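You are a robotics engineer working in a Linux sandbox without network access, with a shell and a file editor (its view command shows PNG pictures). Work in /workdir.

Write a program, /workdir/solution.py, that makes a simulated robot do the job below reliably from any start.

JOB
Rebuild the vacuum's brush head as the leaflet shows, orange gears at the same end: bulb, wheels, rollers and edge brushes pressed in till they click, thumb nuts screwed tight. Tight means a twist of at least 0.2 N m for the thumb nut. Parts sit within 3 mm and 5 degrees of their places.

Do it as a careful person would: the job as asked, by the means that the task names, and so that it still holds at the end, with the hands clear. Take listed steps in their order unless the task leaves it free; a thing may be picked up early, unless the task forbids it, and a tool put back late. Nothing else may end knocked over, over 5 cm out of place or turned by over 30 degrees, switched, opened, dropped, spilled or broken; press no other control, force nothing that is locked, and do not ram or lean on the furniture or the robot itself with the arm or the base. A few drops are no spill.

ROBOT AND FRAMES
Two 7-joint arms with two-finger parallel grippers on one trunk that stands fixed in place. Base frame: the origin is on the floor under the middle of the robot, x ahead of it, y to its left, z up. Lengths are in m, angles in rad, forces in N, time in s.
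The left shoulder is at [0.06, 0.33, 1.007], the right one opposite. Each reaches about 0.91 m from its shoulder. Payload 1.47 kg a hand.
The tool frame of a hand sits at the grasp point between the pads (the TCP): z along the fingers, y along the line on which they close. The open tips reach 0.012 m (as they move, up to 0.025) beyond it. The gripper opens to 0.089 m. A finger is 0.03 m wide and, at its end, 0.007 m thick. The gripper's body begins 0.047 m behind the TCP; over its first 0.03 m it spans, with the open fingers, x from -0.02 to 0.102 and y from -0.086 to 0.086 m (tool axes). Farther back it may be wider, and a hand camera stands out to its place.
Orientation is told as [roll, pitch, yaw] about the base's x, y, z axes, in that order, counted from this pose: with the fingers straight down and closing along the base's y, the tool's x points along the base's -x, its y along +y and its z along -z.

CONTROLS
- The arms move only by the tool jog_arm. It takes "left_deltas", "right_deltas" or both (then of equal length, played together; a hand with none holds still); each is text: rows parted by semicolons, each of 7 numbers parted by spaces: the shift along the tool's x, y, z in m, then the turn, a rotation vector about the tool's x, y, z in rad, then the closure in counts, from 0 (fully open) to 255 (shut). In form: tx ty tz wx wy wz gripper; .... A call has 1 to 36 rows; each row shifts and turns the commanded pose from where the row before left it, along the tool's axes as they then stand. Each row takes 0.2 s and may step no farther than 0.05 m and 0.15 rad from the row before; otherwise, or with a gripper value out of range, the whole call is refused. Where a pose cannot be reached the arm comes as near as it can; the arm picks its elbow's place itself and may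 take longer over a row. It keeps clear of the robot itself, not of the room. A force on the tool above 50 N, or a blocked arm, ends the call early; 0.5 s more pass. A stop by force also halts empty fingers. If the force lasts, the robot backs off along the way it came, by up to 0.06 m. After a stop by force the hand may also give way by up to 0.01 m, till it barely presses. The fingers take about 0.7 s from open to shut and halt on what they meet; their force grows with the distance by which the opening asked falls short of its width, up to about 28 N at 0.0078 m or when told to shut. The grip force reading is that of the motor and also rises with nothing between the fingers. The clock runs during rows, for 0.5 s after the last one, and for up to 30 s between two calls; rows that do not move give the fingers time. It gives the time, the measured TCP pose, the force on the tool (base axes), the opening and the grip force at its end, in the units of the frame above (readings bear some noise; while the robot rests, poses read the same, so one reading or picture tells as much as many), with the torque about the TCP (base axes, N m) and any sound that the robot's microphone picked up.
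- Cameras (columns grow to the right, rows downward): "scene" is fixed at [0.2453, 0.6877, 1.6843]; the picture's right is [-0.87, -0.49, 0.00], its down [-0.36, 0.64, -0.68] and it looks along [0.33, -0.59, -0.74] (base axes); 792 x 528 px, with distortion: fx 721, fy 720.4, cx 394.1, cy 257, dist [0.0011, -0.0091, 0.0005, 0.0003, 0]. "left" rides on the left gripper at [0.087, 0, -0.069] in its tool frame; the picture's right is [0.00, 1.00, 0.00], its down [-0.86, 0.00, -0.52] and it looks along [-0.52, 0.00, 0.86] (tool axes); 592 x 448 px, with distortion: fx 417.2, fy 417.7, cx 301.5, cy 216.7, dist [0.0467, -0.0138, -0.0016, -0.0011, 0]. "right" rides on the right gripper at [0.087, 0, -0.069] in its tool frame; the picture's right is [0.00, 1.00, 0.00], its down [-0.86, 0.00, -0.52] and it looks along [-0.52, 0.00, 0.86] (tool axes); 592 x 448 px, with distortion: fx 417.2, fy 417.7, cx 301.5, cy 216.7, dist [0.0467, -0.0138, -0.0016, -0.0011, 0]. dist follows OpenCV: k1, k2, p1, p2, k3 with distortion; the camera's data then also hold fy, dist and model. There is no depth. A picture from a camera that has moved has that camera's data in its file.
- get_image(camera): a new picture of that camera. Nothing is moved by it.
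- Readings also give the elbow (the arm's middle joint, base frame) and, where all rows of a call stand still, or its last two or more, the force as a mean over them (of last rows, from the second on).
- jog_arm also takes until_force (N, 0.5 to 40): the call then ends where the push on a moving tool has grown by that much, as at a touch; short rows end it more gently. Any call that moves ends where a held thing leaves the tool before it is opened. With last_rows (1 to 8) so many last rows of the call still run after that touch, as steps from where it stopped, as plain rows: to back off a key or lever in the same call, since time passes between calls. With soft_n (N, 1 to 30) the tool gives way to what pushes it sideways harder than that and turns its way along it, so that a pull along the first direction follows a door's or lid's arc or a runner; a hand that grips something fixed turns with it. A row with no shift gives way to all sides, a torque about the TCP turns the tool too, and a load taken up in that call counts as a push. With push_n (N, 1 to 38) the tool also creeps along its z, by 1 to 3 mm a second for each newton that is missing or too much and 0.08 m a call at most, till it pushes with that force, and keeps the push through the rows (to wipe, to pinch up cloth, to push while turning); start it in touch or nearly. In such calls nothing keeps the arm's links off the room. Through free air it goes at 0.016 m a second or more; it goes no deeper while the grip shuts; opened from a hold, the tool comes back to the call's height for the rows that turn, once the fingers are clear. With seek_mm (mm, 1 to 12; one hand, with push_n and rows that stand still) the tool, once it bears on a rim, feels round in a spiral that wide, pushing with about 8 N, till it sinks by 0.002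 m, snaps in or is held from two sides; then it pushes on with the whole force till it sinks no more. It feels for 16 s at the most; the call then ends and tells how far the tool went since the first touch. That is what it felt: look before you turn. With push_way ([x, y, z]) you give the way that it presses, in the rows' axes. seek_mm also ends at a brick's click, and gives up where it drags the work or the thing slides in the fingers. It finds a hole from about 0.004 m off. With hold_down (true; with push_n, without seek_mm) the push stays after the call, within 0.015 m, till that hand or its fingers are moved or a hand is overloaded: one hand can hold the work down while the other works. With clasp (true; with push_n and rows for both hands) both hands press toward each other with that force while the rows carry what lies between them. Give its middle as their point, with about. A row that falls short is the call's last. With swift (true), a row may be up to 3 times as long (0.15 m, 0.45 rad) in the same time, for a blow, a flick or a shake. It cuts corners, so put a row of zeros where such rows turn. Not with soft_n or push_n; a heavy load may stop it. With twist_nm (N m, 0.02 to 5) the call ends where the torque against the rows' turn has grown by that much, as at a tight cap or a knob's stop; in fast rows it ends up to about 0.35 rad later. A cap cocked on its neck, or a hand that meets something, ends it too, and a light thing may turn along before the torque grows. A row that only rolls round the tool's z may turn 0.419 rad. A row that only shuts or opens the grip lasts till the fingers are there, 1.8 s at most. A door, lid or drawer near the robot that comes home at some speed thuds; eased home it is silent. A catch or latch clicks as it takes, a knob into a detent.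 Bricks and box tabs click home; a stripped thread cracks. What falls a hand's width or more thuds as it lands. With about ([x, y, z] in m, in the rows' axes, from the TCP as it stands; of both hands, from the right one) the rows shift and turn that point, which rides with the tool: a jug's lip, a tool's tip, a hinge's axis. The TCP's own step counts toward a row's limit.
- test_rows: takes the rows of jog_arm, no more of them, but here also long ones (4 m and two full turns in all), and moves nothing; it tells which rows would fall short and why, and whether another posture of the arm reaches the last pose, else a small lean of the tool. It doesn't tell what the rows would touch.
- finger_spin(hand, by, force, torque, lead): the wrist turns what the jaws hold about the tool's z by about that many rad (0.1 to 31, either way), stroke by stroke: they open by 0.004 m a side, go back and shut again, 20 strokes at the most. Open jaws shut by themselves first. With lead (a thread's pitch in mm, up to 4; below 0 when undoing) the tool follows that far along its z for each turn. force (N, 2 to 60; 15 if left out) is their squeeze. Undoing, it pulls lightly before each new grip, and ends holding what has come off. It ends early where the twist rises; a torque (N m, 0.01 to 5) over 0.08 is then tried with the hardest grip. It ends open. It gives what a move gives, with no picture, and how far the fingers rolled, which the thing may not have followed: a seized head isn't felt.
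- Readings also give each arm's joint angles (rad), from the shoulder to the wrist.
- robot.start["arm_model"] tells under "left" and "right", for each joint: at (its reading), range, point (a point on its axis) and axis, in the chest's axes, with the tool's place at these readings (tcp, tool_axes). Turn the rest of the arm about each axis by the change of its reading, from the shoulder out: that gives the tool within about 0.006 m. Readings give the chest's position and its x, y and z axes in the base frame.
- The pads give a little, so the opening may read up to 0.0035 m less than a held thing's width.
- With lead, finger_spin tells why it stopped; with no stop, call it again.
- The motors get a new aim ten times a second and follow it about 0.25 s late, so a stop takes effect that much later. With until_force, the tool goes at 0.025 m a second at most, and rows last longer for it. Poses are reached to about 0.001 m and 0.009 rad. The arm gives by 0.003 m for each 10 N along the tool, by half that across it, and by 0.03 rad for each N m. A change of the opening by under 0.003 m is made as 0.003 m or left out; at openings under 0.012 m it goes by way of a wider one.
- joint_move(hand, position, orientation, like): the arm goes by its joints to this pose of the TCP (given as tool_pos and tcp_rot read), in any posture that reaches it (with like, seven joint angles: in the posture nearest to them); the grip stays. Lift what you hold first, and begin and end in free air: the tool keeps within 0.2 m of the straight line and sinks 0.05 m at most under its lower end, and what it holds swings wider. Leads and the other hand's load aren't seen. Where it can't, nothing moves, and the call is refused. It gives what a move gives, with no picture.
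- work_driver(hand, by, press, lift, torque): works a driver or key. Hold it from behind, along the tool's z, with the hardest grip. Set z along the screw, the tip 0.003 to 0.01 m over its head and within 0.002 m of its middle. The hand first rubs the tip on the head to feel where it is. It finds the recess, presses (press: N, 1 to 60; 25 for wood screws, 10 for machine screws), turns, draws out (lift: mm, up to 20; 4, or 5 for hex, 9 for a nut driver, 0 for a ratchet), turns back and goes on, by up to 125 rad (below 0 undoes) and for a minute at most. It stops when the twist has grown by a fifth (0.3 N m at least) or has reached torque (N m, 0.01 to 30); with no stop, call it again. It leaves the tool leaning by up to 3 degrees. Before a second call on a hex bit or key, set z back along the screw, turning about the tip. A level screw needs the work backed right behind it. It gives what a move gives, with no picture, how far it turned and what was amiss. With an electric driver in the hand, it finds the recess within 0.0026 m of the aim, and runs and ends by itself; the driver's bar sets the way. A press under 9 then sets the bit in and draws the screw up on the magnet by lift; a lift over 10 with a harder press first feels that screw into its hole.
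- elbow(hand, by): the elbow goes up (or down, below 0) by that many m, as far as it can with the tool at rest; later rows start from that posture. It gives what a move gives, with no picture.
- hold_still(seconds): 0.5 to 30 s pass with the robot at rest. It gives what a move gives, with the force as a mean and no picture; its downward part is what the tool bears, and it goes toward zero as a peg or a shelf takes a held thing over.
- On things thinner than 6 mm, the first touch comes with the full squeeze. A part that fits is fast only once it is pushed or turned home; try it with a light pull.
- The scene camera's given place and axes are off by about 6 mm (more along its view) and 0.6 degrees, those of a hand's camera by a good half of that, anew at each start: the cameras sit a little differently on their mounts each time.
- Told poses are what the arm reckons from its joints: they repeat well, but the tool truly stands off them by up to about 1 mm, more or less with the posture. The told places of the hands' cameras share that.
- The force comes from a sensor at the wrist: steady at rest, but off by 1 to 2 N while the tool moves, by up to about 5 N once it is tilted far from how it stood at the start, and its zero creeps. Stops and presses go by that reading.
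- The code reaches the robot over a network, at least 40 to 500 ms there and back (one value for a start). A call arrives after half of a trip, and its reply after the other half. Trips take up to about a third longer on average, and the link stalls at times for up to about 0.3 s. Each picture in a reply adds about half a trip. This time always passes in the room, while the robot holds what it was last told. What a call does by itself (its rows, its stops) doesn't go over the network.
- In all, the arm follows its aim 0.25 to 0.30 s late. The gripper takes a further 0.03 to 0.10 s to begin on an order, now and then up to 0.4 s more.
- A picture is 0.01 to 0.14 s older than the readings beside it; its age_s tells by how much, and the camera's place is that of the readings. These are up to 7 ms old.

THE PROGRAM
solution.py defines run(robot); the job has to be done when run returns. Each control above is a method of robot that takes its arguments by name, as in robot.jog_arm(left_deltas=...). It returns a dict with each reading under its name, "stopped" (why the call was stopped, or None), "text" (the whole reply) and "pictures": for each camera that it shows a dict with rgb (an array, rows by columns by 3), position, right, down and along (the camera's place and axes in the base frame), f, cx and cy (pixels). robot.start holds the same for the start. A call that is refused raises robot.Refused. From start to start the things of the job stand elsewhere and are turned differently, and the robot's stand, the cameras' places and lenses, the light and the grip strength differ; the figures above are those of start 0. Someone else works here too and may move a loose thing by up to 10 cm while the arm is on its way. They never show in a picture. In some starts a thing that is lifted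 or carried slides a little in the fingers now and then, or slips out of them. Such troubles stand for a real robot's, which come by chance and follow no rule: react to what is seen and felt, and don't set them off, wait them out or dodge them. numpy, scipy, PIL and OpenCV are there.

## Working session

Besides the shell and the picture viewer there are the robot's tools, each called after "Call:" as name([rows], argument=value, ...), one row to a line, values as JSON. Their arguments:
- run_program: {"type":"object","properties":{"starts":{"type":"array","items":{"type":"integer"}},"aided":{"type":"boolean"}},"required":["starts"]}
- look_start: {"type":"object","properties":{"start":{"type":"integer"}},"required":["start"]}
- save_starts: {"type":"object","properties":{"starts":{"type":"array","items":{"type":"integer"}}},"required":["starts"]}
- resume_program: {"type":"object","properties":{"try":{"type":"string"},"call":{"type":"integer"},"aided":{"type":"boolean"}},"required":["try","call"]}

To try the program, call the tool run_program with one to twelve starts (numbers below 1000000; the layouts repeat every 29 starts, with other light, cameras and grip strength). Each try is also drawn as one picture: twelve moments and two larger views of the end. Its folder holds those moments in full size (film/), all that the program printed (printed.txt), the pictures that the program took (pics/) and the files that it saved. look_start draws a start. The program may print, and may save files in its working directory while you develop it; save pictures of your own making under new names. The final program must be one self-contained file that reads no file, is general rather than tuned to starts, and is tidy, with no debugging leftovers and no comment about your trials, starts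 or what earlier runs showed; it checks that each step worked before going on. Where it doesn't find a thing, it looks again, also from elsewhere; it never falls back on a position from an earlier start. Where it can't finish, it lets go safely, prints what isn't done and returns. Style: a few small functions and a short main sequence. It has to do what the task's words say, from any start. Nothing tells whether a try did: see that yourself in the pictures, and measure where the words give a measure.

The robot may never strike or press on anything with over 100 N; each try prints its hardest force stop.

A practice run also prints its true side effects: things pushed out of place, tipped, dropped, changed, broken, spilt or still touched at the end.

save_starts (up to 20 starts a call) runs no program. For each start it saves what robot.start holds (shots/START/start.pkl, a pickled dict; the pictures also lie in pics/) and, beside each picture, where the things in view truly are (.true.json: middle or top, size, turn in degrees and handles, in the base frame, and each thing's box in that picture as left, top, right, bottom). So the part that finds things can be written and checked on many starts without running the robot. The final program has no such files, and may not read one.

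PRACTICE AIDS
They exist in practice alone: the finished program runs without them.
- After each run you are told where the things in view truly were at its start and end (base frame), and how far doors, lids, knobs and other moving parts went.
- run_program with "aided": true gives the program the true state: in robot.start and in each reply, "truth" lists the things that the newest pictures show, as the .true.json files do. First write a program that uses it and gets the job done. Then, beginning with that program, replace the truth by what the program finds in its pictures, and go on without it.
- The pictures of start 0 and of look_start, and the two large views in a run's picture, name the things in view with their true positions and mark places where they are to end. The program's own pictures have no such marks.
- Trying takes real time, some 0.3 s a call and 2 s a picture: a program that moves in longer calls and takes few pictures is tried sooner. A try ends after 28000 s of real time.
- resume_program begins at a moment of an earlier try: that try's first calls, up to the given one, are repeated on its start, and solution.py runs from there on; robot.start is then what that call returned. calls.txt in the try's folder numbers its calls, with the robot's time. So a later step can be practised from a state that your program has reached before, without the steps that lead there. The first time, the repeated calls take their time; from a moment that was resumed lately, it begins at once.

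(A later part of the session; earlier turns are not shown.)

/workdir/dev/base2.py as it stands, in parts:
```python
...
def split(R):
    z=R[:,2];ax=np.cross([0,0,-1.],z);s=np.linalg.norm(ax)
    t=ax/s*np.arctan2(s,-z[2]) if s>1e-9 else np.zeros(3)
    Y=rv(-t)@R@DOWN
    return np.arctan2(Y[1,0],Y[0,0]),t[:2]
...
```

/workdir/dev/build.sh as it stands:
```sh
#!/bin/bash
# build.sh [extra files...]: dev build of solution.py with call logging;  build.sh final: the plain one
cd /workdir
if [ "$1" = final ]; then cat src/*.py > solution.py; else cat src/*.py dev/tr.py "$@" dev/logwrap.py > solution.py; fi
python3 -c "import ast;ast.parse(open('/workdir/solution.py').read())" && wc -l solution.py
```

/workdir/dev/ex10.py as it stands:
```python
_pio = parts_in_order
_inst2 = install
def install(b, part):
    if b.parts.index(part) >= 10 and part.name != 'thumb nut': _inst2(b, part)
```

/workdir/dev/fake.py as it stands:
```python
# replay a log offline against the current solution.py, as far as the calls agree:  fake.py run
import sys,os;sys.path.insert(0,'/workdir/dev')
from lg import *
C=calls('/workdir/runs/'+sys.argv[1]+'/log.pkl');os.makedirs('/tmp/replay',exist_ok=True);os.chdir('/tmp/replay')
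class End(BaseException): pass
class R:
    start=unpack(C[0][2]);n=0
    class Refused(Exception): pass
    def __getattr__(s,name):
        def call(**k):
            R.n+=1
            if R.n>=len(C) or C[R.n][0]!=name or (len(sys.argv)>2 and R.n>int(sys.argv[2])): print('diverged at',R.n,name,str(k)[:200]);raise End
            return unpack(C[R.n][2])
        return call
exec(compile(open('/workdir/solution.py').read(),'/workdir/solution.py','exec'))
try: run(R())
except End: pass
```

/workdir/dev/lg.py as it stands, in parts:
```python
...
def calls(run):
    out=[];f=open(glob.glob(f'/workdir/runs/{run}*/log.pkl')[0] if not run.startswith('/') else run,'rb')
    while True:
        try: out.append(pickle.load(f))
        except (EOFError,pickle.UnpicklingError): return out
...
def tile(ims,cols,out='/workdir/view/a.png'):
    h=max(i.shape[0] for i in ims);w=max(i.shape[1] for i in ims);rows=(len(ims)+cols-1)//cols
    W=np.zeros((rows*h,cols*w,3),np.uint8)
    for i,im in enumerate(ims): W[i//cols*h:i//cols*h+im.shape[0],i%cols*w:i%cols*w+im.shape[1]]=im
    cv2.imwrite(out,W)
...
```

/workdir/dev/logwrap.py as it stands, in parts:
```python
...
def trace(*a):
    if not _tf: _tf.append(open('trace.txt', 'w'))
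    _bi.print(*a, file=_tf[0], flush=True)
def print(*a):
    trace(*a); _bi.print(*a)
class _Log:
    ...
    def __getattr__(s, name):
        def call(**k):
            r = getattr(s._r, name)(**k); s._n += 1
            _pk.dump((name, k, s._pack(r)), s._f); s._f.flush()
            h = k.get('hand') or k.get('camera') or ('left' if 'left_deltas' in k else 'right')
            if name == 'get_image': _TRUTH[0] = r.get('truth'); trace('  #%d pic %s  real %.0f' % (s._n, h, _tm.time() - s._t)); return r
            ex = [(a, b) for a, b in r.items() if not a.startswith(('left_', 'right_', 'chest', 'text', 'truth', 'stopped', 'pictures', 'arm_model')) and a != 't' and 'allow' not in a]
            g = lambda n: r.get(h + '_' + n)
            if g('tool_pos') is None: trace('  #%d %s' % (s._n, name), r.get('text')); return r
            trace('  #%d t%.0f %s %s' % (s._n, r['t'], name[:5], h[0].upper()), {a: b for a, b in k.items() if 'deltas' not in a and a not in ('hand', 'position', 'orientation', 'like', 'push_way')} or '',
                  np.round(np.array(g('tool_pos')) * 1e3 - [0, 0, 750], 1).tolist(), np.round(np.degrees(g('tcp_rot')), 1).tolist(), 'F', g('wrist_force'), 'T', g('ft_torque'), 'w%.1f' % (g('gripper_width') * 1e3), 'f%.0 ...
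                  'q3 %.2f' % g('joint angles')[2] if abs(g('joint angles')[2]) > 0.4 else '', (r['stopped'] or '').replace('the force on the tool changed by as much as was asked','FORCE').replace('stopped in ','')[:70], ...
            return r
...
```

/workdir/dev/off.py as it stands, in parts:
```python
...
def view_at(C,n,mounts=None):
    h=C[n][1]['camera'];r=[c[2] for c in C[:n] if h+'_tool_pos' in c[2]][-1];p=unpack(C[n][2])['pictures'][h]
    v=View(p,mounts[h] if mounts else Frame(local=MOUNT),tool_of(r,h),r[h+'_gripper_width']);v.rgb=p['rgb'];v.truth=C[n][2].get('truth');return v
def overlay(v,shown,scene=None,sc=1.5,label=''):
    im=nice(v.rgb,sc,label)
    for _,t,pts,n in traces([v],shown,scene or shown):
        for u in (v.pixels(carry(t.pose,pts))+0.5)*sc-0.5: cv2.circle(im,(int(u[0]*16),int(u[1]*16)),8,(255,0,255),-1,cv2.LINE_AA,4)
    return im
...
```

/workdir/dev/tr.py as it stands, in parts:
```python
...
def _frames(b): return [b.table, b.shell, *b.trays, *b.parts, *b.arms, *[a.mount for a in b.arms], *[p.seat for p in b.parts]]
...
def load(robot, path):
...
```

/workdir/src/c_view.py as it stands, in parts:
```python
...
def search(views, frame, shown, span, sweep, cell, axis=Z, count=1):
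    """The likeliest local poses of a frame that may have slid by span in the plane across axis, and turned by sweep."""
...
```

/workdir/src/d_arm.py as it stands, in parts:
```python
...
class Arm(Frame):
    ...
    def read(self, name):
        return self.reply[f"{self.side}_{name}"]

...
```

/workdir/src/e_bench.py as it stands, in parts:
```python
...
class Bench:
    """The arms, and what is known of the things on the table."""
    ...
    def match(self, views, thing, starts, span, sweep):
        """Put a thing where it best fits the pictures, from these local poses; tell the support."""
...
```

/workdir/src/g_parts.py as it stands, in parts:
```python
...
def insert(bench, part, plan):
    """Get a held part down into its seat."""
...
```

Call:
run_program(starts=[0,10,3,1], aided=true)

```text
start 0: the program ran to its end; ended at 142 s after 50 calls; force stops 0; side effects: none; picture: runs/017_start0/film.png
truly, at the start (base frame, m): brush head shell middle [0.698, -0.045, 0.78], turned -89.0 degrees; brush roll middle [0.7, 0.337, 0.778], turned 2.0 degrees; brush motor middle [0.833, 0.208, 0.772], turned -88.0 degrees; idler gear middle [0.638, 0.273, 0.773], turned -88.0 degrees; circuit board middle [0.716, 0.18, 0.773], turned -88.0 degrees; headlamp lens middle [0.767, 0.207, 0.774], turned -88.0 degrees; sole plate middle [0.748, -0.38, 0.771], turned -90.0 degrees; squeegee strip middle [0.618, -0.38, 0.764], turned -90.0 degrees; bearing block middle [0.649, 0.213, 0.774], turned -88.0 degrees; bearing block middle [0.651, 0.158, 0.774], turned -88.0 degrees; headlamp bulb middle [0.702, 0.27, 0.77], turned -88.0 degrees; rear wheel middle [0.579, 0.246, 0.779], turned -88.0 degrees; front roller middle [0.61, -0.275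, 0.766], turned -90.0 degrees; edge brush middle [0.544, -0.304, 0.76], turned 98.0 degrees; thumb nut middle [0.574, -0.354, 0.76], turned -24.0 degrees; rear wheel middle [0.581, 0.171, 0.779], turned -88.0 degrees
truly, at the end (base frame, m): brush head shell middle [0.698, -0.045, 0.78], turned -89.0 degrees; brush roll middle [0.7, 0.337, 0.778], turned 2.0 degrees; brush motor middle [0.833, 0.208, 0.772], turned -88.0 degrees; idler gear middle [0.638, 0.273, 0.773], turned -88.0 degrees; circuit board middle [0.716, 0.18, 0.773], turned -88.0 degrees; headlamp lens middle [0.767, 0.207, 0.774], turned -88.0 degrees; sole plate middle [0.748, -0.38, 0.771], turned -90.0 degrees; squeegee strip middle [0.618, -0.38, 0.764], turned -90.0 degrees; bearing block middle [0.649, 0.213, 0.774], turned -88.0 degrees; bearing block middle [0.651, 0.158, 0.774], turned -88.0 degrees; headlamp bulb middle [0.702, 0.27, 0.77], turned -88.0 degrees; rear wheel middle [0.579, 0.246, 0.779], turned -88.0 degrees; front roller middle [0.61, -0.275, 0.766], turned -90.0 degrees; edge brush middle [0.544, -0.304, 0.76], turned 98.0 degrees; thumb nut middle [0.574, -0.354, 0.76], turned -24.0 degrees; rear wheel middle [0.581, 0.171, 0.779], turned -88.0 degrees
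Stopped: the thumb nut is nowhere to be seen. Not done: fit the circuit board, fit the bulb, fit the idler gear, fit the bearing block, fit the bearing block, fit the motor, fit the lens, fit the brush roll, fit the rear wheel, fit the rear wheel, fit the sole plate, fit the thumb nut, fit the thumb nut, fit the front roller, fit the front roller, fit the squeegee, fit the edge brush, fit the edge brush, put the trays back.

start 10: the program ran to its end; ended at 1065 s after 431 calls; force stops 2, the hardest at 50 N; side effects: bh roller0 on the floor; picture: runs/017_start10/film.png
truly, at the start (base frame, m): brush head shell middle [0.682, -0.023, 0.78], turned -10.0 degrees; brush roll middle [0.701, 0.346, 0.778], turned -1.0 degrees; brush motor middle [0.829, 0.211, 0.772], turned -91.0 degrees; idler gear middle [0.636, 0.284, 0.773], turned -91.0 degrees; circuit board middle [0.71, 0.188, 0.773], turned -91.0 degrees; headlamp lens middle [0.762, 0.213, 0.774], turned -91.0 degrees; sole plate middle [0.802, -0.405, 0.77], turned 1.0 degrees; squeegee strip middle [0.618, -0.38, 0.764], turned -90.0 degrees; bearing block middle [0.645, 0.224, 0.774], turned -91.0 degrees; bearing block middle [0.645, 0.169, 0.774], turned -91.0 degrees; headlamp bulb middle [0.701, 0.278, 0.77], turned -91.0 degrees; rear wheel middle [0.576, 0.26, 0.779], turned -91.0 degrees; front roller middle [0.61, -0.275, 0.766], turned -90.0 degrees; edge brush middle [0.565, -0.316, 0.76], turned -78.0 degrees; thumb nut middle [0.576, -0.368, 0.76], turned 21.0 degrees; rear wheel middle [0.575, 0.185, 0.779], turned -91.0 degrees
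truly, at the end (base frame, m): brush head shell middle [0.612, -0.041, 0.78], turned -90.0 degrees; brush roll middle [0.702, 0.349, 0.778], turned 0.0 degrees; brush motor middle [0.831, 0.216, 0.772], turned -90.0 degrees; idler gear middle [0.638, 0.286, 0.773], turned -90.0 degrees; circuit board middle [0.712, 0.191, 0.773], turned -90.0 degrees; headlamp lens middle [0.764, 0.217, 0.774], turned -90.0 degrees; sole plate middle [0.612, -0.04, 0.803], turned -90.0 degrees; squeegee strip middle [0.615, -0.04, 0.809], turned 90.0 degrees; bearing block middle [0.647, 0.226, 0.774], turned -90.0 degrees; bearing block middle [0.647, 0.171, 0.774], turned -90.0 degrees; headlamp bulb middle [0.702, 0.281, 0.77], turned -90.0 degrees; rear wheel middle [0.578, 0.261, 0.779], turned -90.0 degrees; edge brush middle [0.579, -0.166, 0.808], turned -91.0 degrees; thumb nut middle [0.58, -0.349, 0.76], turned 19.0 degrees; rear wheel middle [0.578, 0.186, 0.779], turned -90.0 degrees; front roller middle [0.537, -0.115, 0.808], turned -90.0 degrees
Mishap: the front roller did not stay in its seat.
Mishap: the front roller is nowhere to be seen.
Mishap: the front roller is nowhere to be seen.
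Mishap: the front roller is nowhere to be seen.
Mishap: the front roller is nowhere to be seen.
Mishap: the front roller is nowhere to be seen.
Mishap: the front roller is nowhere to be seen.
Mishap: the front roller is nowhere to be seen.
DEV FAIL front roller Trouble('the front roller could not be fitted')
Mishap: no hand can take the edge brush to its place.
Mishap: no hand can take the edge brush to its place.
Mishap: no hand can take the edge brush to its place.
Mishap: no hand can take the edge brush to its place.
Mishap: no hand can take the edge brush to its place.
Mishap: no hand can take the edge brush to its place.
Mishap: no hand can take the edge brush to its place.
Mishap: no hand can take the edge brush to its place.
DEV FAIL edge brush Trouble('the edge brush could not be fitted')
The brush head is rebuilt.

start 3: the program ran to its end; ended at 653 s after 299 calls; force stops 0; side effects: none; picture: runs/017_start3/film.png
truly, at the start (base frame, m): brush head shell middle [0.741, 0.117, 0.78], turned -6.0 degrees; brush roll middle [0.75, 0.518, 0.778], turned 0.0 degrees; brush motor middle [0.879, 0.385, 0.772], turned -90.0 degrees; idler gear middle [0.686, 0.456, 0.773], turned -90.0 degrees; circuit board middle [0.761, 0.361, 0.773], turned -90.0 degrees; headlamp lens middle [0.813, 0.386, 0.774], turned -90.0 degrees; sole plate middle [0.798, -0.23, 0.771], turned -90.0 degrees; squeegee strip middle [0.668, -0.23, 0.764], turned -90.0 degrees; bearing block middle [0.696, 0.396, 0.774], turned -90.0 degrees; bearing block middle [0.696, 0.341, 0.774], turned -90.0 degrees; headlamp bulb middle [0.751, 0.451, 0.77], turned -90.0 degrees; rear wheel middle [0.626, 0.43, 0.779], turned -90.0 degrees; front roller middle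 [0.66, -0.125, 0.766], turned -90.0 degrees; edge brush middle [0.627, -0.135, 0.76], turned 159.0 degrees; thumb nut middle [0.615, -0.2, 0.76], turned -90.0 degrees; rear wheel middle [0.626, 0.355, 0.779], turned -90.0 degrees
truly, at the end (base frame, m): brush head shell middle [0.661, 0.109, 0.78], turned -88.0 degrees; brush roll middle [0.752, 0.518, 0.778], turned 0.0 degrees; brush motor middle [0.879, 0.384, 0.772], turned -90.0 degrees; idler gear middle [0.686, 0.455, 0.773], turned -90.0 degrees; circuit board middle [0.759, 0.36, 0.773], turned -90.0 degrees; headlamp lens middle [0.812, 0.385, 0.774], turned -90.0 degrees; sole plate middle [0.661, 0.111, 0.803], turned -89.0 degrees; squeegee strip middle [0.664, 0.113, 0.814], turned 91.0 degrees; bearing block middle [0.695, 0.395, 0.774], turned -90.0 degrees; bearing block middle [0.695, 0.34, 0.774], turned -90.0 degrees; headlamp bulb middle [0.751, 0.45, 0.77], turned -90.0 degrees; rear wheel middle [0.626, 0.431, 0.779], turned -90.0 degrees; front roller middle [0.585, 0.185, 0.808], turned -89.0 degrees; edge brush middle [0.626, 0.237, 0.808], turned 91.0 degrees; thumb nut middle [0.614, -0.202, 0.76], turned -89.0 degrees; rear wheel middle [0.625, 0.356, 0.779], turned -90.0 degrees
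Mishap: the front roller would not go into its seat.
Mishap: the squeegee would not go into its seat.
The brush head is rebuilt.

start 1: the program ran to its end; ended at 724 s after 301 calls; force stops 0; side effects: none; picture: runs/017_start1/film.png
truly, at the start (base frame, m): brush head shell middle [0.674, 0.095, 0.78], turned -90.0 degrees; brush roll middle [0.705, 0.498, 0.778], turned -4.0 degrees; brush motor middle [0.823, 0.355, 0.772], turned -94.0 degrees; idler gear middle [0.636, 0.441, 0.773], turned -94.0 degrees; circuit board middle [0.703, 0.341, 0.773], turned -94.0 degrees; headlamp lens middle [0.757, 0.362, 0.774], turned -94.0 degrees; sole plate middle [0.754, -0.224, 0.771], turned -87.0 degrees; squeegee strip middle [0.624, -0.232, 0.764], turned -87.0 degrees; bearing block middle [0.641, 0.381, 0.774], turned -94.0 degrees; bearing block middle [0.636, 0.326, 0.774], turned -94.0 degrees; headlamp bulb middle [0.7, 0.431, 0.77], turned -94.0 degrees; rear wheel middle [0.574, 0.421, 0.779], turned -94.0 degrees; front roller middle [0.61, -0.127, 0.766], turned -87.0 degrees; edge brush middle [0.561, -0.14, 0.763], turned 3.0 degrees; thumb nut middle [0.545, -0.203, 0.76], turned 50.0 degrees; rear wheel middle [0.568, 0.346, 0.779], turned -94.0 degrees
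truly, at the end (base frame, m): brush head shell middle [0.612, 0.102, 0.78], turned -88.0 degrees; brush roll middle [0.705, 0.501, 0.778], turned -4.0 degrees; brush motor middle [0.823, 0.359, 0.772], turned -94.0 degrees; idler gear middle [0.635, 0.443, 0.773], turned -94.0 degrees; circuit board middle [0.703, 0.343, 0.773], turned -94.0 degrees; headlamp lens middle [0.757, 0.364, 0.774], turned -94.0 degrees; sole plate middle [0.612, 0.103, 0.803], turned -90.0 degrees; squeegee strip middle [0.615, 0.123, 0.815], turned 91.0 degrees; bearing block middle [0.641, 0.382, 0.774], turned -94.0 degrees; bearing block middle [0.638, 0.327, 0.774], turned -94.0 degrees; headlamp bulb middle [0.7, 0.433, 0.77], turned -94.0 degrees; rear wheel middle [0.574, 0.422, 0.779], turned -94.0 degrees; front roller middle [0.537, 0.177, 0.808], turned -90.0 degrees; edge brush middle [0.578, 0.229, 0.808], turned -89.0 degrees; thumb nut middle [0.548, -0.194, 0.76], turned 48.0 degrees; rear wheel middle [0.568, 0.347, 0.779], turned -94.0 degrees
Mishap: the sole plate would not go into its seat.
The brush head is rebuilt.
```

```bash
cd /workdir && cat > dev/brief.py <<'E'
import sys,re,glob
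for run in sys.argv[1:]:
  for d in sorted(glob.glob('/workdir/runs/%s*'%run)):
    print('=====',d.split('/')[-1]);line='';n=0;t=0
    for l in open(d+'/trace.txt'):
        m=re.match(r'  #(\d+)( t(\d+))?',l)
        if m: n=m[1];t=m[3] or t
        tr=re.search(r'true (\[.*?\]) yaw (\S+) tilt (\S+)',l);tr=(tr[1].replace(' ','') if max(map(abs,eval(tr[1])))>1.5 else '')+('t'+tr[3] if tr[3] not in('0','1','11','12') else '') if tr else ''
        if 'motor' in l or 'plate' in l: tr=''
        if l.startswith('--- state'): print(line);line=l.split('state')[1].strip()+' t%s:'%t
        elif l.startswith('    sees'): line+=' s'+re.search(r'(True|False) (\S+)',l)[2]+tr
        elif l.startswith('    locate'): line+=' L'+tr
        elif l.startswith('    check_hold'): line+=' h'+re.search(r' (-?\d\.\d\d)',l)[1]+tr+(' SLID#%s'%n+re.search(r'SLID (\S+ \[.*?\])',l)[1].replace(', ',',') if 'SLID' in l else '')
        elif 'HIGH' in l: line+=' H'+l.split()[-1]
        elif 'RUBBED' in l: line+=' r'+l.split()[-1]
        elif 'SPARE' in l: line+=' SPARE'
        elif l.startswith('    match'):
            m=re.search(r'match (.*) span (\S+) -> (\S+)',l)
            if m and float(m[2])>0.1 and int(n)>40: line+=' WIDE#%s(%s %s)'%(n,m[1].split()[-1],m[3])
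            elif m and m[2]=='0.012' and float(m[3])<0.5: line+=' low#%s(%s %s)'%(n,m[1].split()[-1],m[3])
        elif 'fingers rolled' in l and l.startswith('  #'): line+=' spin'+re.search(r"rolled', (\S+?)\)",l)[1][:4]+('T' if 'torque asked' in l else '')
        elif not l.startswith(' ') and l.strip(): line+=' >#%s '%n+l.strip()[:70]
        if l.startswith('  #'):
            if 'snap' in l: line+=' SNAP'+re.search(r'F \[.*?, .*?, (.*?)\]',l)[1]
            elif 'heard' in l: line+=' #%s'%n+re.search(r"'heard', '(.*?)'",l)[1].upper()
            if 'passed its limit' in l: line+=' LIMIT#'+n
            if 'left the' in l or 'leaves' in l: line+=' LEFT#'+n
            if 'out of reach' in l: line+=' REACH#'+n
    print(line,'end t%s #%s'%(t,n))
E
python3 dev/brief.py 017 | grep -v ":$" | cut -c1-900; tail -22 runs/017_start0/trace.txt | cut -c1-150
```

```text
===== 017_start0
 WIDE#41(nut 0.36) WIDE#44(nut 0.37) WIDE#46(nut 0.00) WIDE#48(nut 0.32) >#48 Stopped: the thumb nut is nowhere to be seen. Not done: fit the circui end t142 #50
===== 017_start1

33 sole plate t92: L L h0.34 low#75(shell 0.46) H15.5 r13.9 H14.0 r14.4 H13.9 r13.5 H13.8 >#88 Mishap: the sole plate would not go into its seat. h0.32 H13.6 r2.8 H2.6 s0.71
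103 front roller t282: s0.56[-1.2,210.0,-0.0] L[-1.2,210.0,-0.0] h0.19[108.3,-128.8,-108.5] SLID#1110.50 [-6.0,-0.1,6.7,0.0,-7.0,-0.0] H4.2 r3.7 H3.9 r2.8 H2.7 SNAP13.7 s0.61[106.1,-135.5,-40.8]
130 front roller t343: low#132(tray 0.38) s0.30[-1.0,-2.2,-0.1] L[-1.1,0.7,3.3] h0.08[-0.4,-1.3,1.8] SLID#1380.53 [-2.5,-0.0,-1.9,0.0,4.5,0.1] H1.4 SNAP31.1 s0.57
153 squeegee t391: low#155(tray 0.44) s0.75[-1.5,-5.8,-0.9] L[-1.5,-5.8,-0.9] h0.39[-0.0,17.3,0.3] SLID#1610.80 [-12.0,0.1,0.6,-0.5,-11.0,0.6] H7.2 r7.3 H7.1 r6.3 H6.1 r4.1 H4.0 s0.24[0.2,19.7,7.0]t6 s0.32[-0.4,19.5,7.1]t6 s0.77[-0.5,19.2,6.5]t6
182 edge brush t469: SPARE low#184(tray 0.45) L[10.0,164.0,3.4] SPARE low#186(tray 0.44) L[9.3,163.9,3.1] h0.44[-114.8,63.0,-69.1] SLID#1920.72 [-0.6,-0.0,2.1,-0.8,2.0,0.4] low#192(tray 0.49) H-2.2 SPARE low#200(tray 0.40) L[-114.7,64.4,2.4] h0.75[-109.6,131.3,-76.3] low#206(tray 0.43) H1.8 L[-112.5,132.2,0.1] L[-113.6,132.8,-1.2] h0.40[27.0,-89.4,-116.8] SLID#2220.67 [-0.4,0.0,1.7,-0.3,-2.1,0.2] H1.6 SNAP36.9 low#238(shell 0.48) s0.68[26.7,-88.1,-43.6]
238 edge brush t580: L[-1.6,0.7,-1.1] h0.66 H7.2 r7.1 H7.1 r2.4 H2.4 SNAP31.3 s0.70
267 trays t645: >#299 The brush head is rebuilt. end t724 #301
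===== 017_start10

39 sole plate t129: L L h0.39 H12.3 r0.2 H0.1 s0.70
92 front roller t255: low#94(tray 0.43) s0.57[1.4,209.7,0.5] L[1.4,209.7,0.5] h0.22[59.4,-140.1,-118.2] SLID#1000.51 [1.2,-0.1,-2.0,-0.0,4.0,-0.1] H13.7 r13.3 H13.4 r3.8 H3.8 r1.8 H1.8 SNAP14.9 s0.59[61.6,-132.6,-40.7]
122 front roller t320: low#124(tray 0.41) s0.34[-0.1,-1.8,0.4] L[-0.1,-1.8,0.4] h0.10[-1.1,-9.5,11.8]t10 SLID#1300.51 [-8.1,-0.1,11.0,0.0,0.3,0.1] H2.1 #167THUD LIMIT#167 LIMIT#168 s0.09[-6.2,207.1,-797.6]t4 low#179(shell 0.48) s0.05[-6.1,207.1,-797.1]t4 >#179 Mishap: the front roller did not stay in its seat. WIDE#192(roller 0.31) WIDE#194(roller 0.54) WIDE#198(roller 0.32) WIDE#201(roller 0.26) WIDE#204(roller 0.00) WIDE#207(roller 0.08) WIDE#210(roller 0.29) >#210 Mishap: the front roller is nowhere to be seen. WIDE#213(roller 0.31) WIDE#215(roller 0.29) WIDE#219(roller 0.25) WIDE#222(roller 0.29) WIDE#225(roller 0.00) WIDE#228(roller 0.00) WIDE#231(roller 0.31) >#231 Mishap: the front roller is nowhere to be seen. WIDE#234(roller 0.34) WIDE#236(roller 0.45) WIDE#240(roller 0.36) WIDE#243(roller 0.42) WIDE#246(roller 0.00) WIDE#249(roller 0.00) WIDE#252(roller 0.30) >#252 Mishap: the 
337 squeegee t844: s0.90[0.1,1.6,-0.8] L[0.1,1.6,-0.8] h0.59 H10.9 r1.0 H0.8 s0.81
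356 edge brush t887: SPARE low#358(tray 0.41) Lt90 SPARE low#360(tray 0.42) Lt90 h0.69[-1.2,1.7,-0.4]t15 low#366(tray 0.45) H0.5 L L h0.20[0.3,1.6,1.7] SLID#3820.70 [-0.1,-0.2,2.4,-0.3,-2.5,0.1] H0.6 SNAP30.5 s0.48[0.4,3.2,0.9]
397 edge brush t967: >#397 Mishap: no hand can take the edge brush to its place. >#397 Mishap: no hand can take the edge brush to its place. >#397 Mishap: no hand can take the edge brush to its place. >#397 Mishap: no hand can take the edge brush to its place. >#397 Mishap: no hand can take the edge brush to its place. >#397 Mishap: no hand can take the edge brush to its place. >#397 Mishap: no hand can take the edge brush to its place. >#397 Mishap: no hand can take the edge brush to its place. >#397 DEV FAIL edge brush Trouble('the edge brush could not be fitted') >#397 Traceback (most recent call last): >#397 <run_path>.Trouble: the edge brush could not be fitted
397 trays t967: >#429 The brush head is rebuilt. end t1064 #431
===== 017_start3

33 sole plate t84: low#70(tray 0.46) L L h0.47 H1.5 s0.63
86 front roller t222: low#88(tray 0.43) s0.49[-0.6,210.9,-0.1] L[-0.6,210.9,-0.1] h0.52[56.4,-130.4,-116.8] SNAP2.1 H0.1 s0.55[57.5,-133.7,-42.3]
102 front roller t252: low#104(tray 0.39) s0.32[-0.1,-3.2,-1.4] L[-0.2,-2.1,2.0] h0.19 SLID#1100.52 [-0.4,0.1,-1.9,0.0,4.7,0.0] H12.4 r12.1 H12.2 r11.7 H11.7 r11.9 H11.5 >#123 Mishap: the front roller would not go into its seat. h0.48[0.8,-1.8,0.8] H1.5 SNAP15.5 s0.54t22
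140 squeegee t328: low#142(tray 0.48) s0.77[0.4,-7.1,-1.4] L[0.4,-7.1,-1.4] h0.49[0.5,6.4,-3.0]t2 SLID#1480.81 [0.3,-0.2,0.3,0.5,-0.6,-0.6] H12.8 r11.6 H11.3 r10.4 H10.1 r6.2 H6.1 >#161 Mishap: the squeegee would not go into its seat. h0.74[1.3,7.3,-1.5]t5 H12.1 r5.1 H5.0 r4.6 H4.7 r4.1 H4.1 low#182(shell 0.46) s0.29[-0.4,7.6,5.4]t5 s0.35[2.2,6.1,4.8]t5
184 edge brush t429: SPARE low#186(tray 0.43) L[18.7,174.3,-0.9]t90 SPARE low#188(tray 0.45) L[19.5,173.8,-1.4]t90 h0.64[-99.6,122.5,-80.8]t90 low#194(tray 0.44) H1.1 L[-100.7,132.8,-4.4]t90 L[-100.7,133.2,-4.7]t90 h0.31[-15.9,-92.8,-116.0]t90 SLID#2100.77 [-3.4,-0.0,5.7,0.1,-1.9,-0.1] H0.2 SNAP30.3 low#225(shell 0.49) s0.60[-14.2,-98.4,-48.8]t90
225 edge brush t507: SPARE low#227(tray 0.42) Lt90 h0.35[0.6,1.9,-2.1]t15 SLID#2330.77 [0.9,0.1,-2.6,0.1,2.6,0.0] low#233(tray 0.45) H3.3 L L[-0.5,2.9,-1.1] h0.58[0.2,-3.2,0.3] low#250(shell 0.49) H2.9 SNAP22.9 s0.62
264 trays t578: >#297 The brush head is rebuilt. end t653 #299
    match thumb nut span 0.250 -> 0.79 [-29.3, -172.1, 9.0, -0.0, -0.0, 0.0]
    match thumb nut span 0.015 -> 0.00 [-29.3, -172.1, 9.0, -0.0, -0.0, 0.0]
  #40 t127 jog_a R  [618.8, -50.4, 430.2] [0.0, 33.3, 179.8] F [0.1, 0.5, -0.1] T [-0.04, -0.05, -0.05] w88.8 f0 q3 0.45  
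  #41 pic right  real 379
    match thumb nut span 0.250 -> 0.36 [-0.0, -66.0, 10.2, -0.0, 0.0, 0.0]
    match thumb nut span 0.015 -> 0.39 [-1.8, -70.6, 10.2, 0.0, -0.0, -0.0]
  #42 t131 jog_a R  [421.6, -419.9, 229.8] [-0.2, -0.1, -179.6] F [0.1, -0.1, -0.1] T [0.03, -0.01, -0.01] w88.8 f0   
  #43 t134 jog_a L  [620.5, 50.1, 430.6] [-0.2, 33.0, -179.9] F [0.5, -0.2, -0.3] T [0.01, 0.03, 0.01] w88.8 f0 q3 0.54  
  #44 pic left  real 396
    match thumb nut span 0.250 -> 0.37 [-96.3, 224.2, 10.2, -0.0, 0.0, -0.0]
    match thumb nut span 0.015 -> 0.37 [923.5, 54.7, 6.0, 0.0, 0.0, -0.0]
  #45 t136 jog_a L  [620.3, 250.2, 429.9] [0.4, 33.5, -179.8] F [0.4, 0.2, 0.1] T [-0.04, 0.05, -0.02] w88.8 f0   
  #46 pic left  real 402
    match thumb nut span 0.250 -> 0.00 [0.0, 0.0, 10.2, -0.0, -0.0, 0.0]
    match thumb nut span 0.015 -> 0.07 [9.9, 1.6, 10.0, -0.0, -0.0, 0.0]
  #47 t138 jog_a L  [620.8, 450.3, 429.6] [-0.1, 33.2, 179.8] F [0.3, 0.3, 0.1] T [-0.05, 0.03, -0.02] w88.8 f0   
  #48 pic left  real 409
    match thumb nut span 0.250 -> 0.32 [466.5, 283.7, 6.0, -0.0, -0.0, 0.0]
    match thumb nut span 0.015 -> 0.35 [467.8, 283.9, 6.0, -0.0, -0.0, 0.0]
Stopped: the thumb nut is nowhere to be seen. Not done: fit the circuit board, fit the bulb, fit the idler gear, fit the bearing block, fit the bearin
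  #49 t140 jog_a L  [621.6, 450.3, 429.3] [-0.2, 33.2, 179.8] F [0.1, -0.1, -0.2] T [-0.01, -0.01, 0.01] w88.8 f0   
  #50 t142 jog_a R  [422.1, -420.7, 229.7] [-0.2, -0.1, -179.6] F [0.0, 0.1, -0.4] T [0.01, -0.02, -0.01] w88.8 f0   
```

```bash
cd /workdir && cat > dev/rep.py <<'E'
# rep.py run n,n,n [cols scale]: replay a log against the run's own program and draw what was believed after each of these pictures
import sys,os,glob;sys.path.insert(0,'/workdir/dev')
from lg import *
run_=sys.argv[1];NS=[int(n) for n in sys.argv[2].split(',')]
S=pickle.load(open(f'/workdir/runs/{run_}/snaps.pkl','rb')) if os.path.exists(f'/workdir/runs/{run_}/snaps.pkl') else None
E
ls runs/017_start3 | head -20; python3 dev/lg.py 3 1 017_start0:6 017_start3:88,104,110,142,148
```

```text
calls.txt
film
film.png
log.pkl
pics
printed.txt
solution.py
state102.pkl
state140.pkl
state184.pkl
state225.pkl
state264.pkl
state33.pkl
state86.pkl
trace.txt
```

View /workdir/view/a.png

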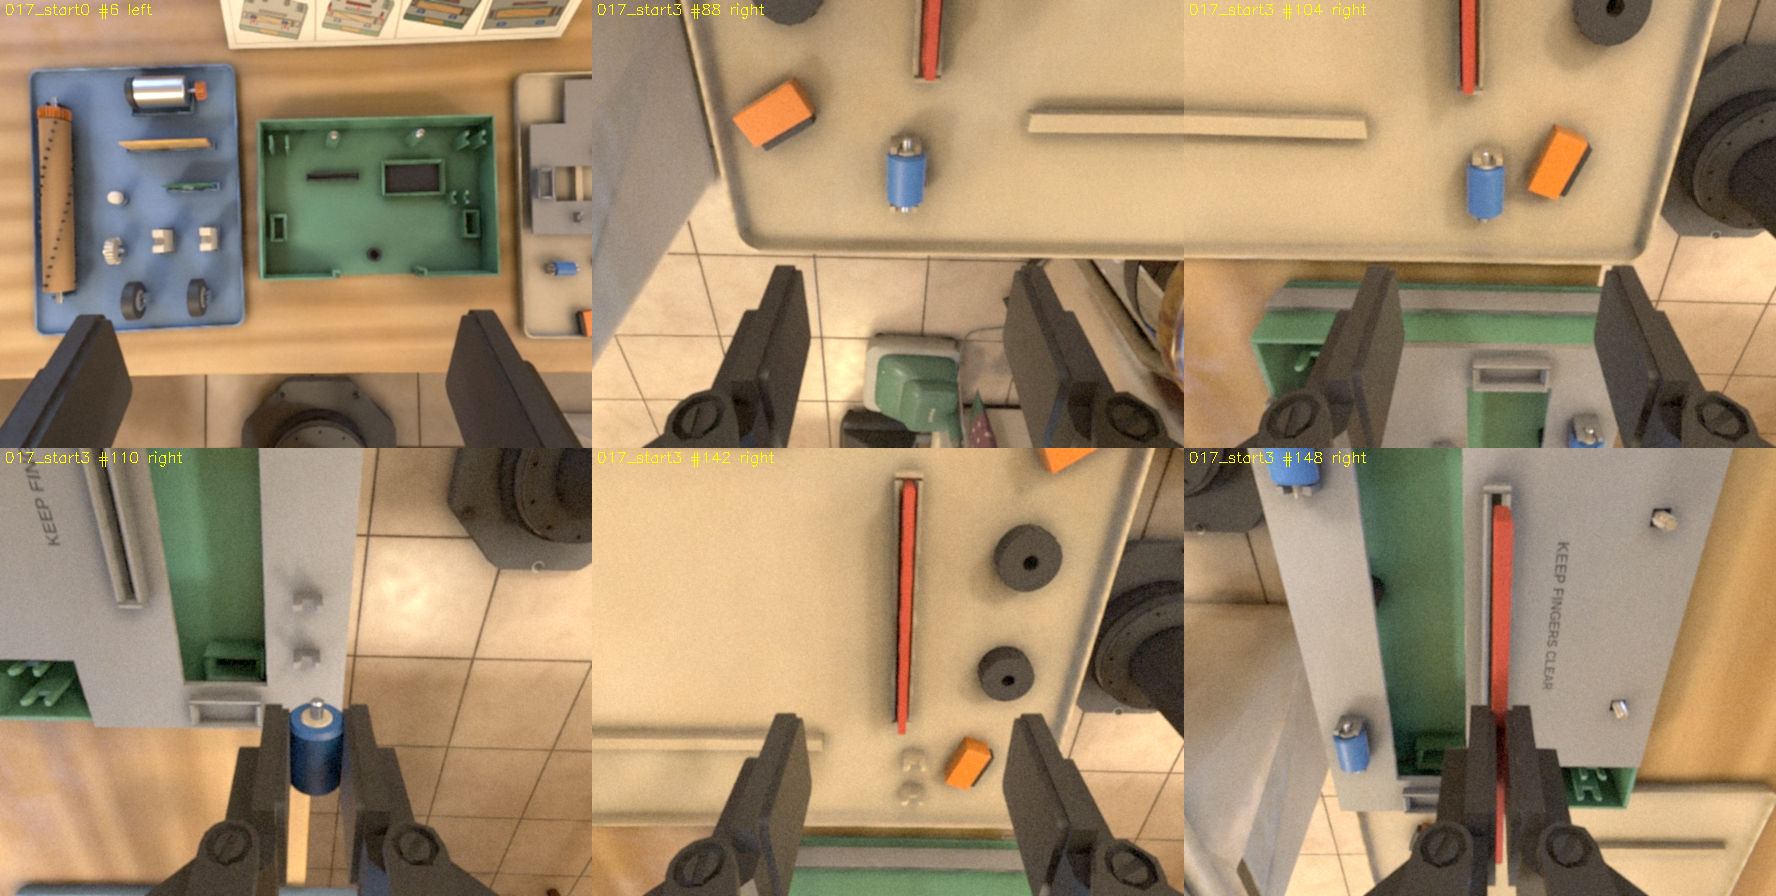

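```bash
cd /workdir && cat >> dev/tr.py <<'E'
_BENCH = [None]
_binit = Bench.__init__
def _binit2(s, r): _binit(s, r); _BENCH[0] = s
Bench.__init__ = _binit2
_sf = []
def snap(n):
    b = _BENCH[0]; F = _frames(b); ix = lambda f: None if f is None else [i for i, g in enumerate(F) if g is f][0]
    if not _sf: _sf.append(open('snaps.pkl', 'wb'))
    _pk.dump((n, dict(frames=[(ix(f.base), f.local, getattr(f, 'loose', None)) for f in F], known=[ix(f) for f in b.known], extra=dict(edge=b.edge))), _sf[0]); _sf[0].flush()
E
python3 - <<'E'
p='/workdir/dev/logwrap.py';s=open(p).read()
s=s.replace("            r = getattr(s._r, name)(**k); s._n += 1\n","            if s.__dict__.get('_last') == 'get_image': snap(s._n)\n            s._last = name; r = getattr(s._r, name)(**k); s._n += 1\n")
open(p,'w').write(s)
E
cat >> dev/off.py <<'E'
_RUNS={}
def snap_at(run,n,b=None):
    """bench as believed after picture n, and that view"""
    if run not in _RUNS: _RUNS[run]=calls(f'/workdir/runs/{run}/log.pkl'),dict(calls(f'/workdir/runs/{run}/snaps.pkl'))
    C,S=_RUNS[run];st=S[n];off=0
    if 'arm_model' in C[0][2] and C[0][2]['t']==0: start=C[0][2]
    else: start=pickle.load(open('/workdir/runs/017_start3/state33.pkl','rb'))['start'];off=min(S)-[c[0] for c in C].index('get_image')
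    class R: pass
    R.start=start
    b=b or Bench(R());F=[b.table, b.shell, *b.trays, *b.parts, *b.arms, *[a.mount for a in b.arms]]
    for f,(base,local,loose) in zip(F,st['frames']):
        f.base,f.local=None if base is None else F[base],local
        if loose is not None: f.loose=loose
    b.known=[F[i] for i in st['known']];b.__dict__.update(st['extra'])
    return b,view_at(C,n-off,{a.side:a.mount for a in b.arms})
E
cat > dev/ov.py <<'E'
# ov.py cols scale [x0,y0,x1,y1] run:n,n : what was believed after these pictures
exec(open('/workdir/dev/off.py').read())
A=sys.argv[3:];sc=float(sys.argv[2]);crop=[int(int(x)*sc) for x in A.pop(0).split(',')] if ':' not in A[0] else None;ims=[]
for a in A:
    run,ns=a.split(':')
    for n in ns.split(','):
        b,v=snap_at(run,int(n));im=overlay(v,b.known,b.known,sc,f'{run} {n}')
        if crop: im=im[crop[1]:crop[3],crop[0]:crop[2]].copy();cv2.putText(im,n,(4,14),0,0.5,(0,255,255),1)
        ims.append(im)
tile(ims,int(sys.argv[1]))
E
cat > /tmp/mk.py <<'E'
import sys
src=open('/workdir/dev/fake.py').read().replace("'/tmp/replay'","'/tmp/replay_'+sys.argv[1]")
exec(src)
E
# replay with the same program logic, now writing snaps
dev/build.sh dev/ex10.py; for s in 3 10; do (python3 /tmp/mk.py 017_start$s > /tmp/rep$s.txt 2>&1; cp /tmp/replay_017_start$s/snaps.pkl runs/017_start$s/) & done; wait; tail -2 /tmp/rep3.txt /tmp/rep10.txt | cut -c1-200
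```

```text
1332 solution.pytail: option used in invalid context -- 2
```

```bash
cd /workdir && tail -n 2 /tmp/rep3.txt | cut -c1-200; tail -n 2 /tmp/rep10.txt | cut -c1-200; python3 dev/ov.py 3 1.1 017_start3:88,104,110,142,148,186
```

```text
Mishap: the squeegee would not go into its seat.
The brush head is rebuilt.
DEV FAIL edge brush Trouble('the edge brush could not be fitted')
The brush head is rebuilt.
```

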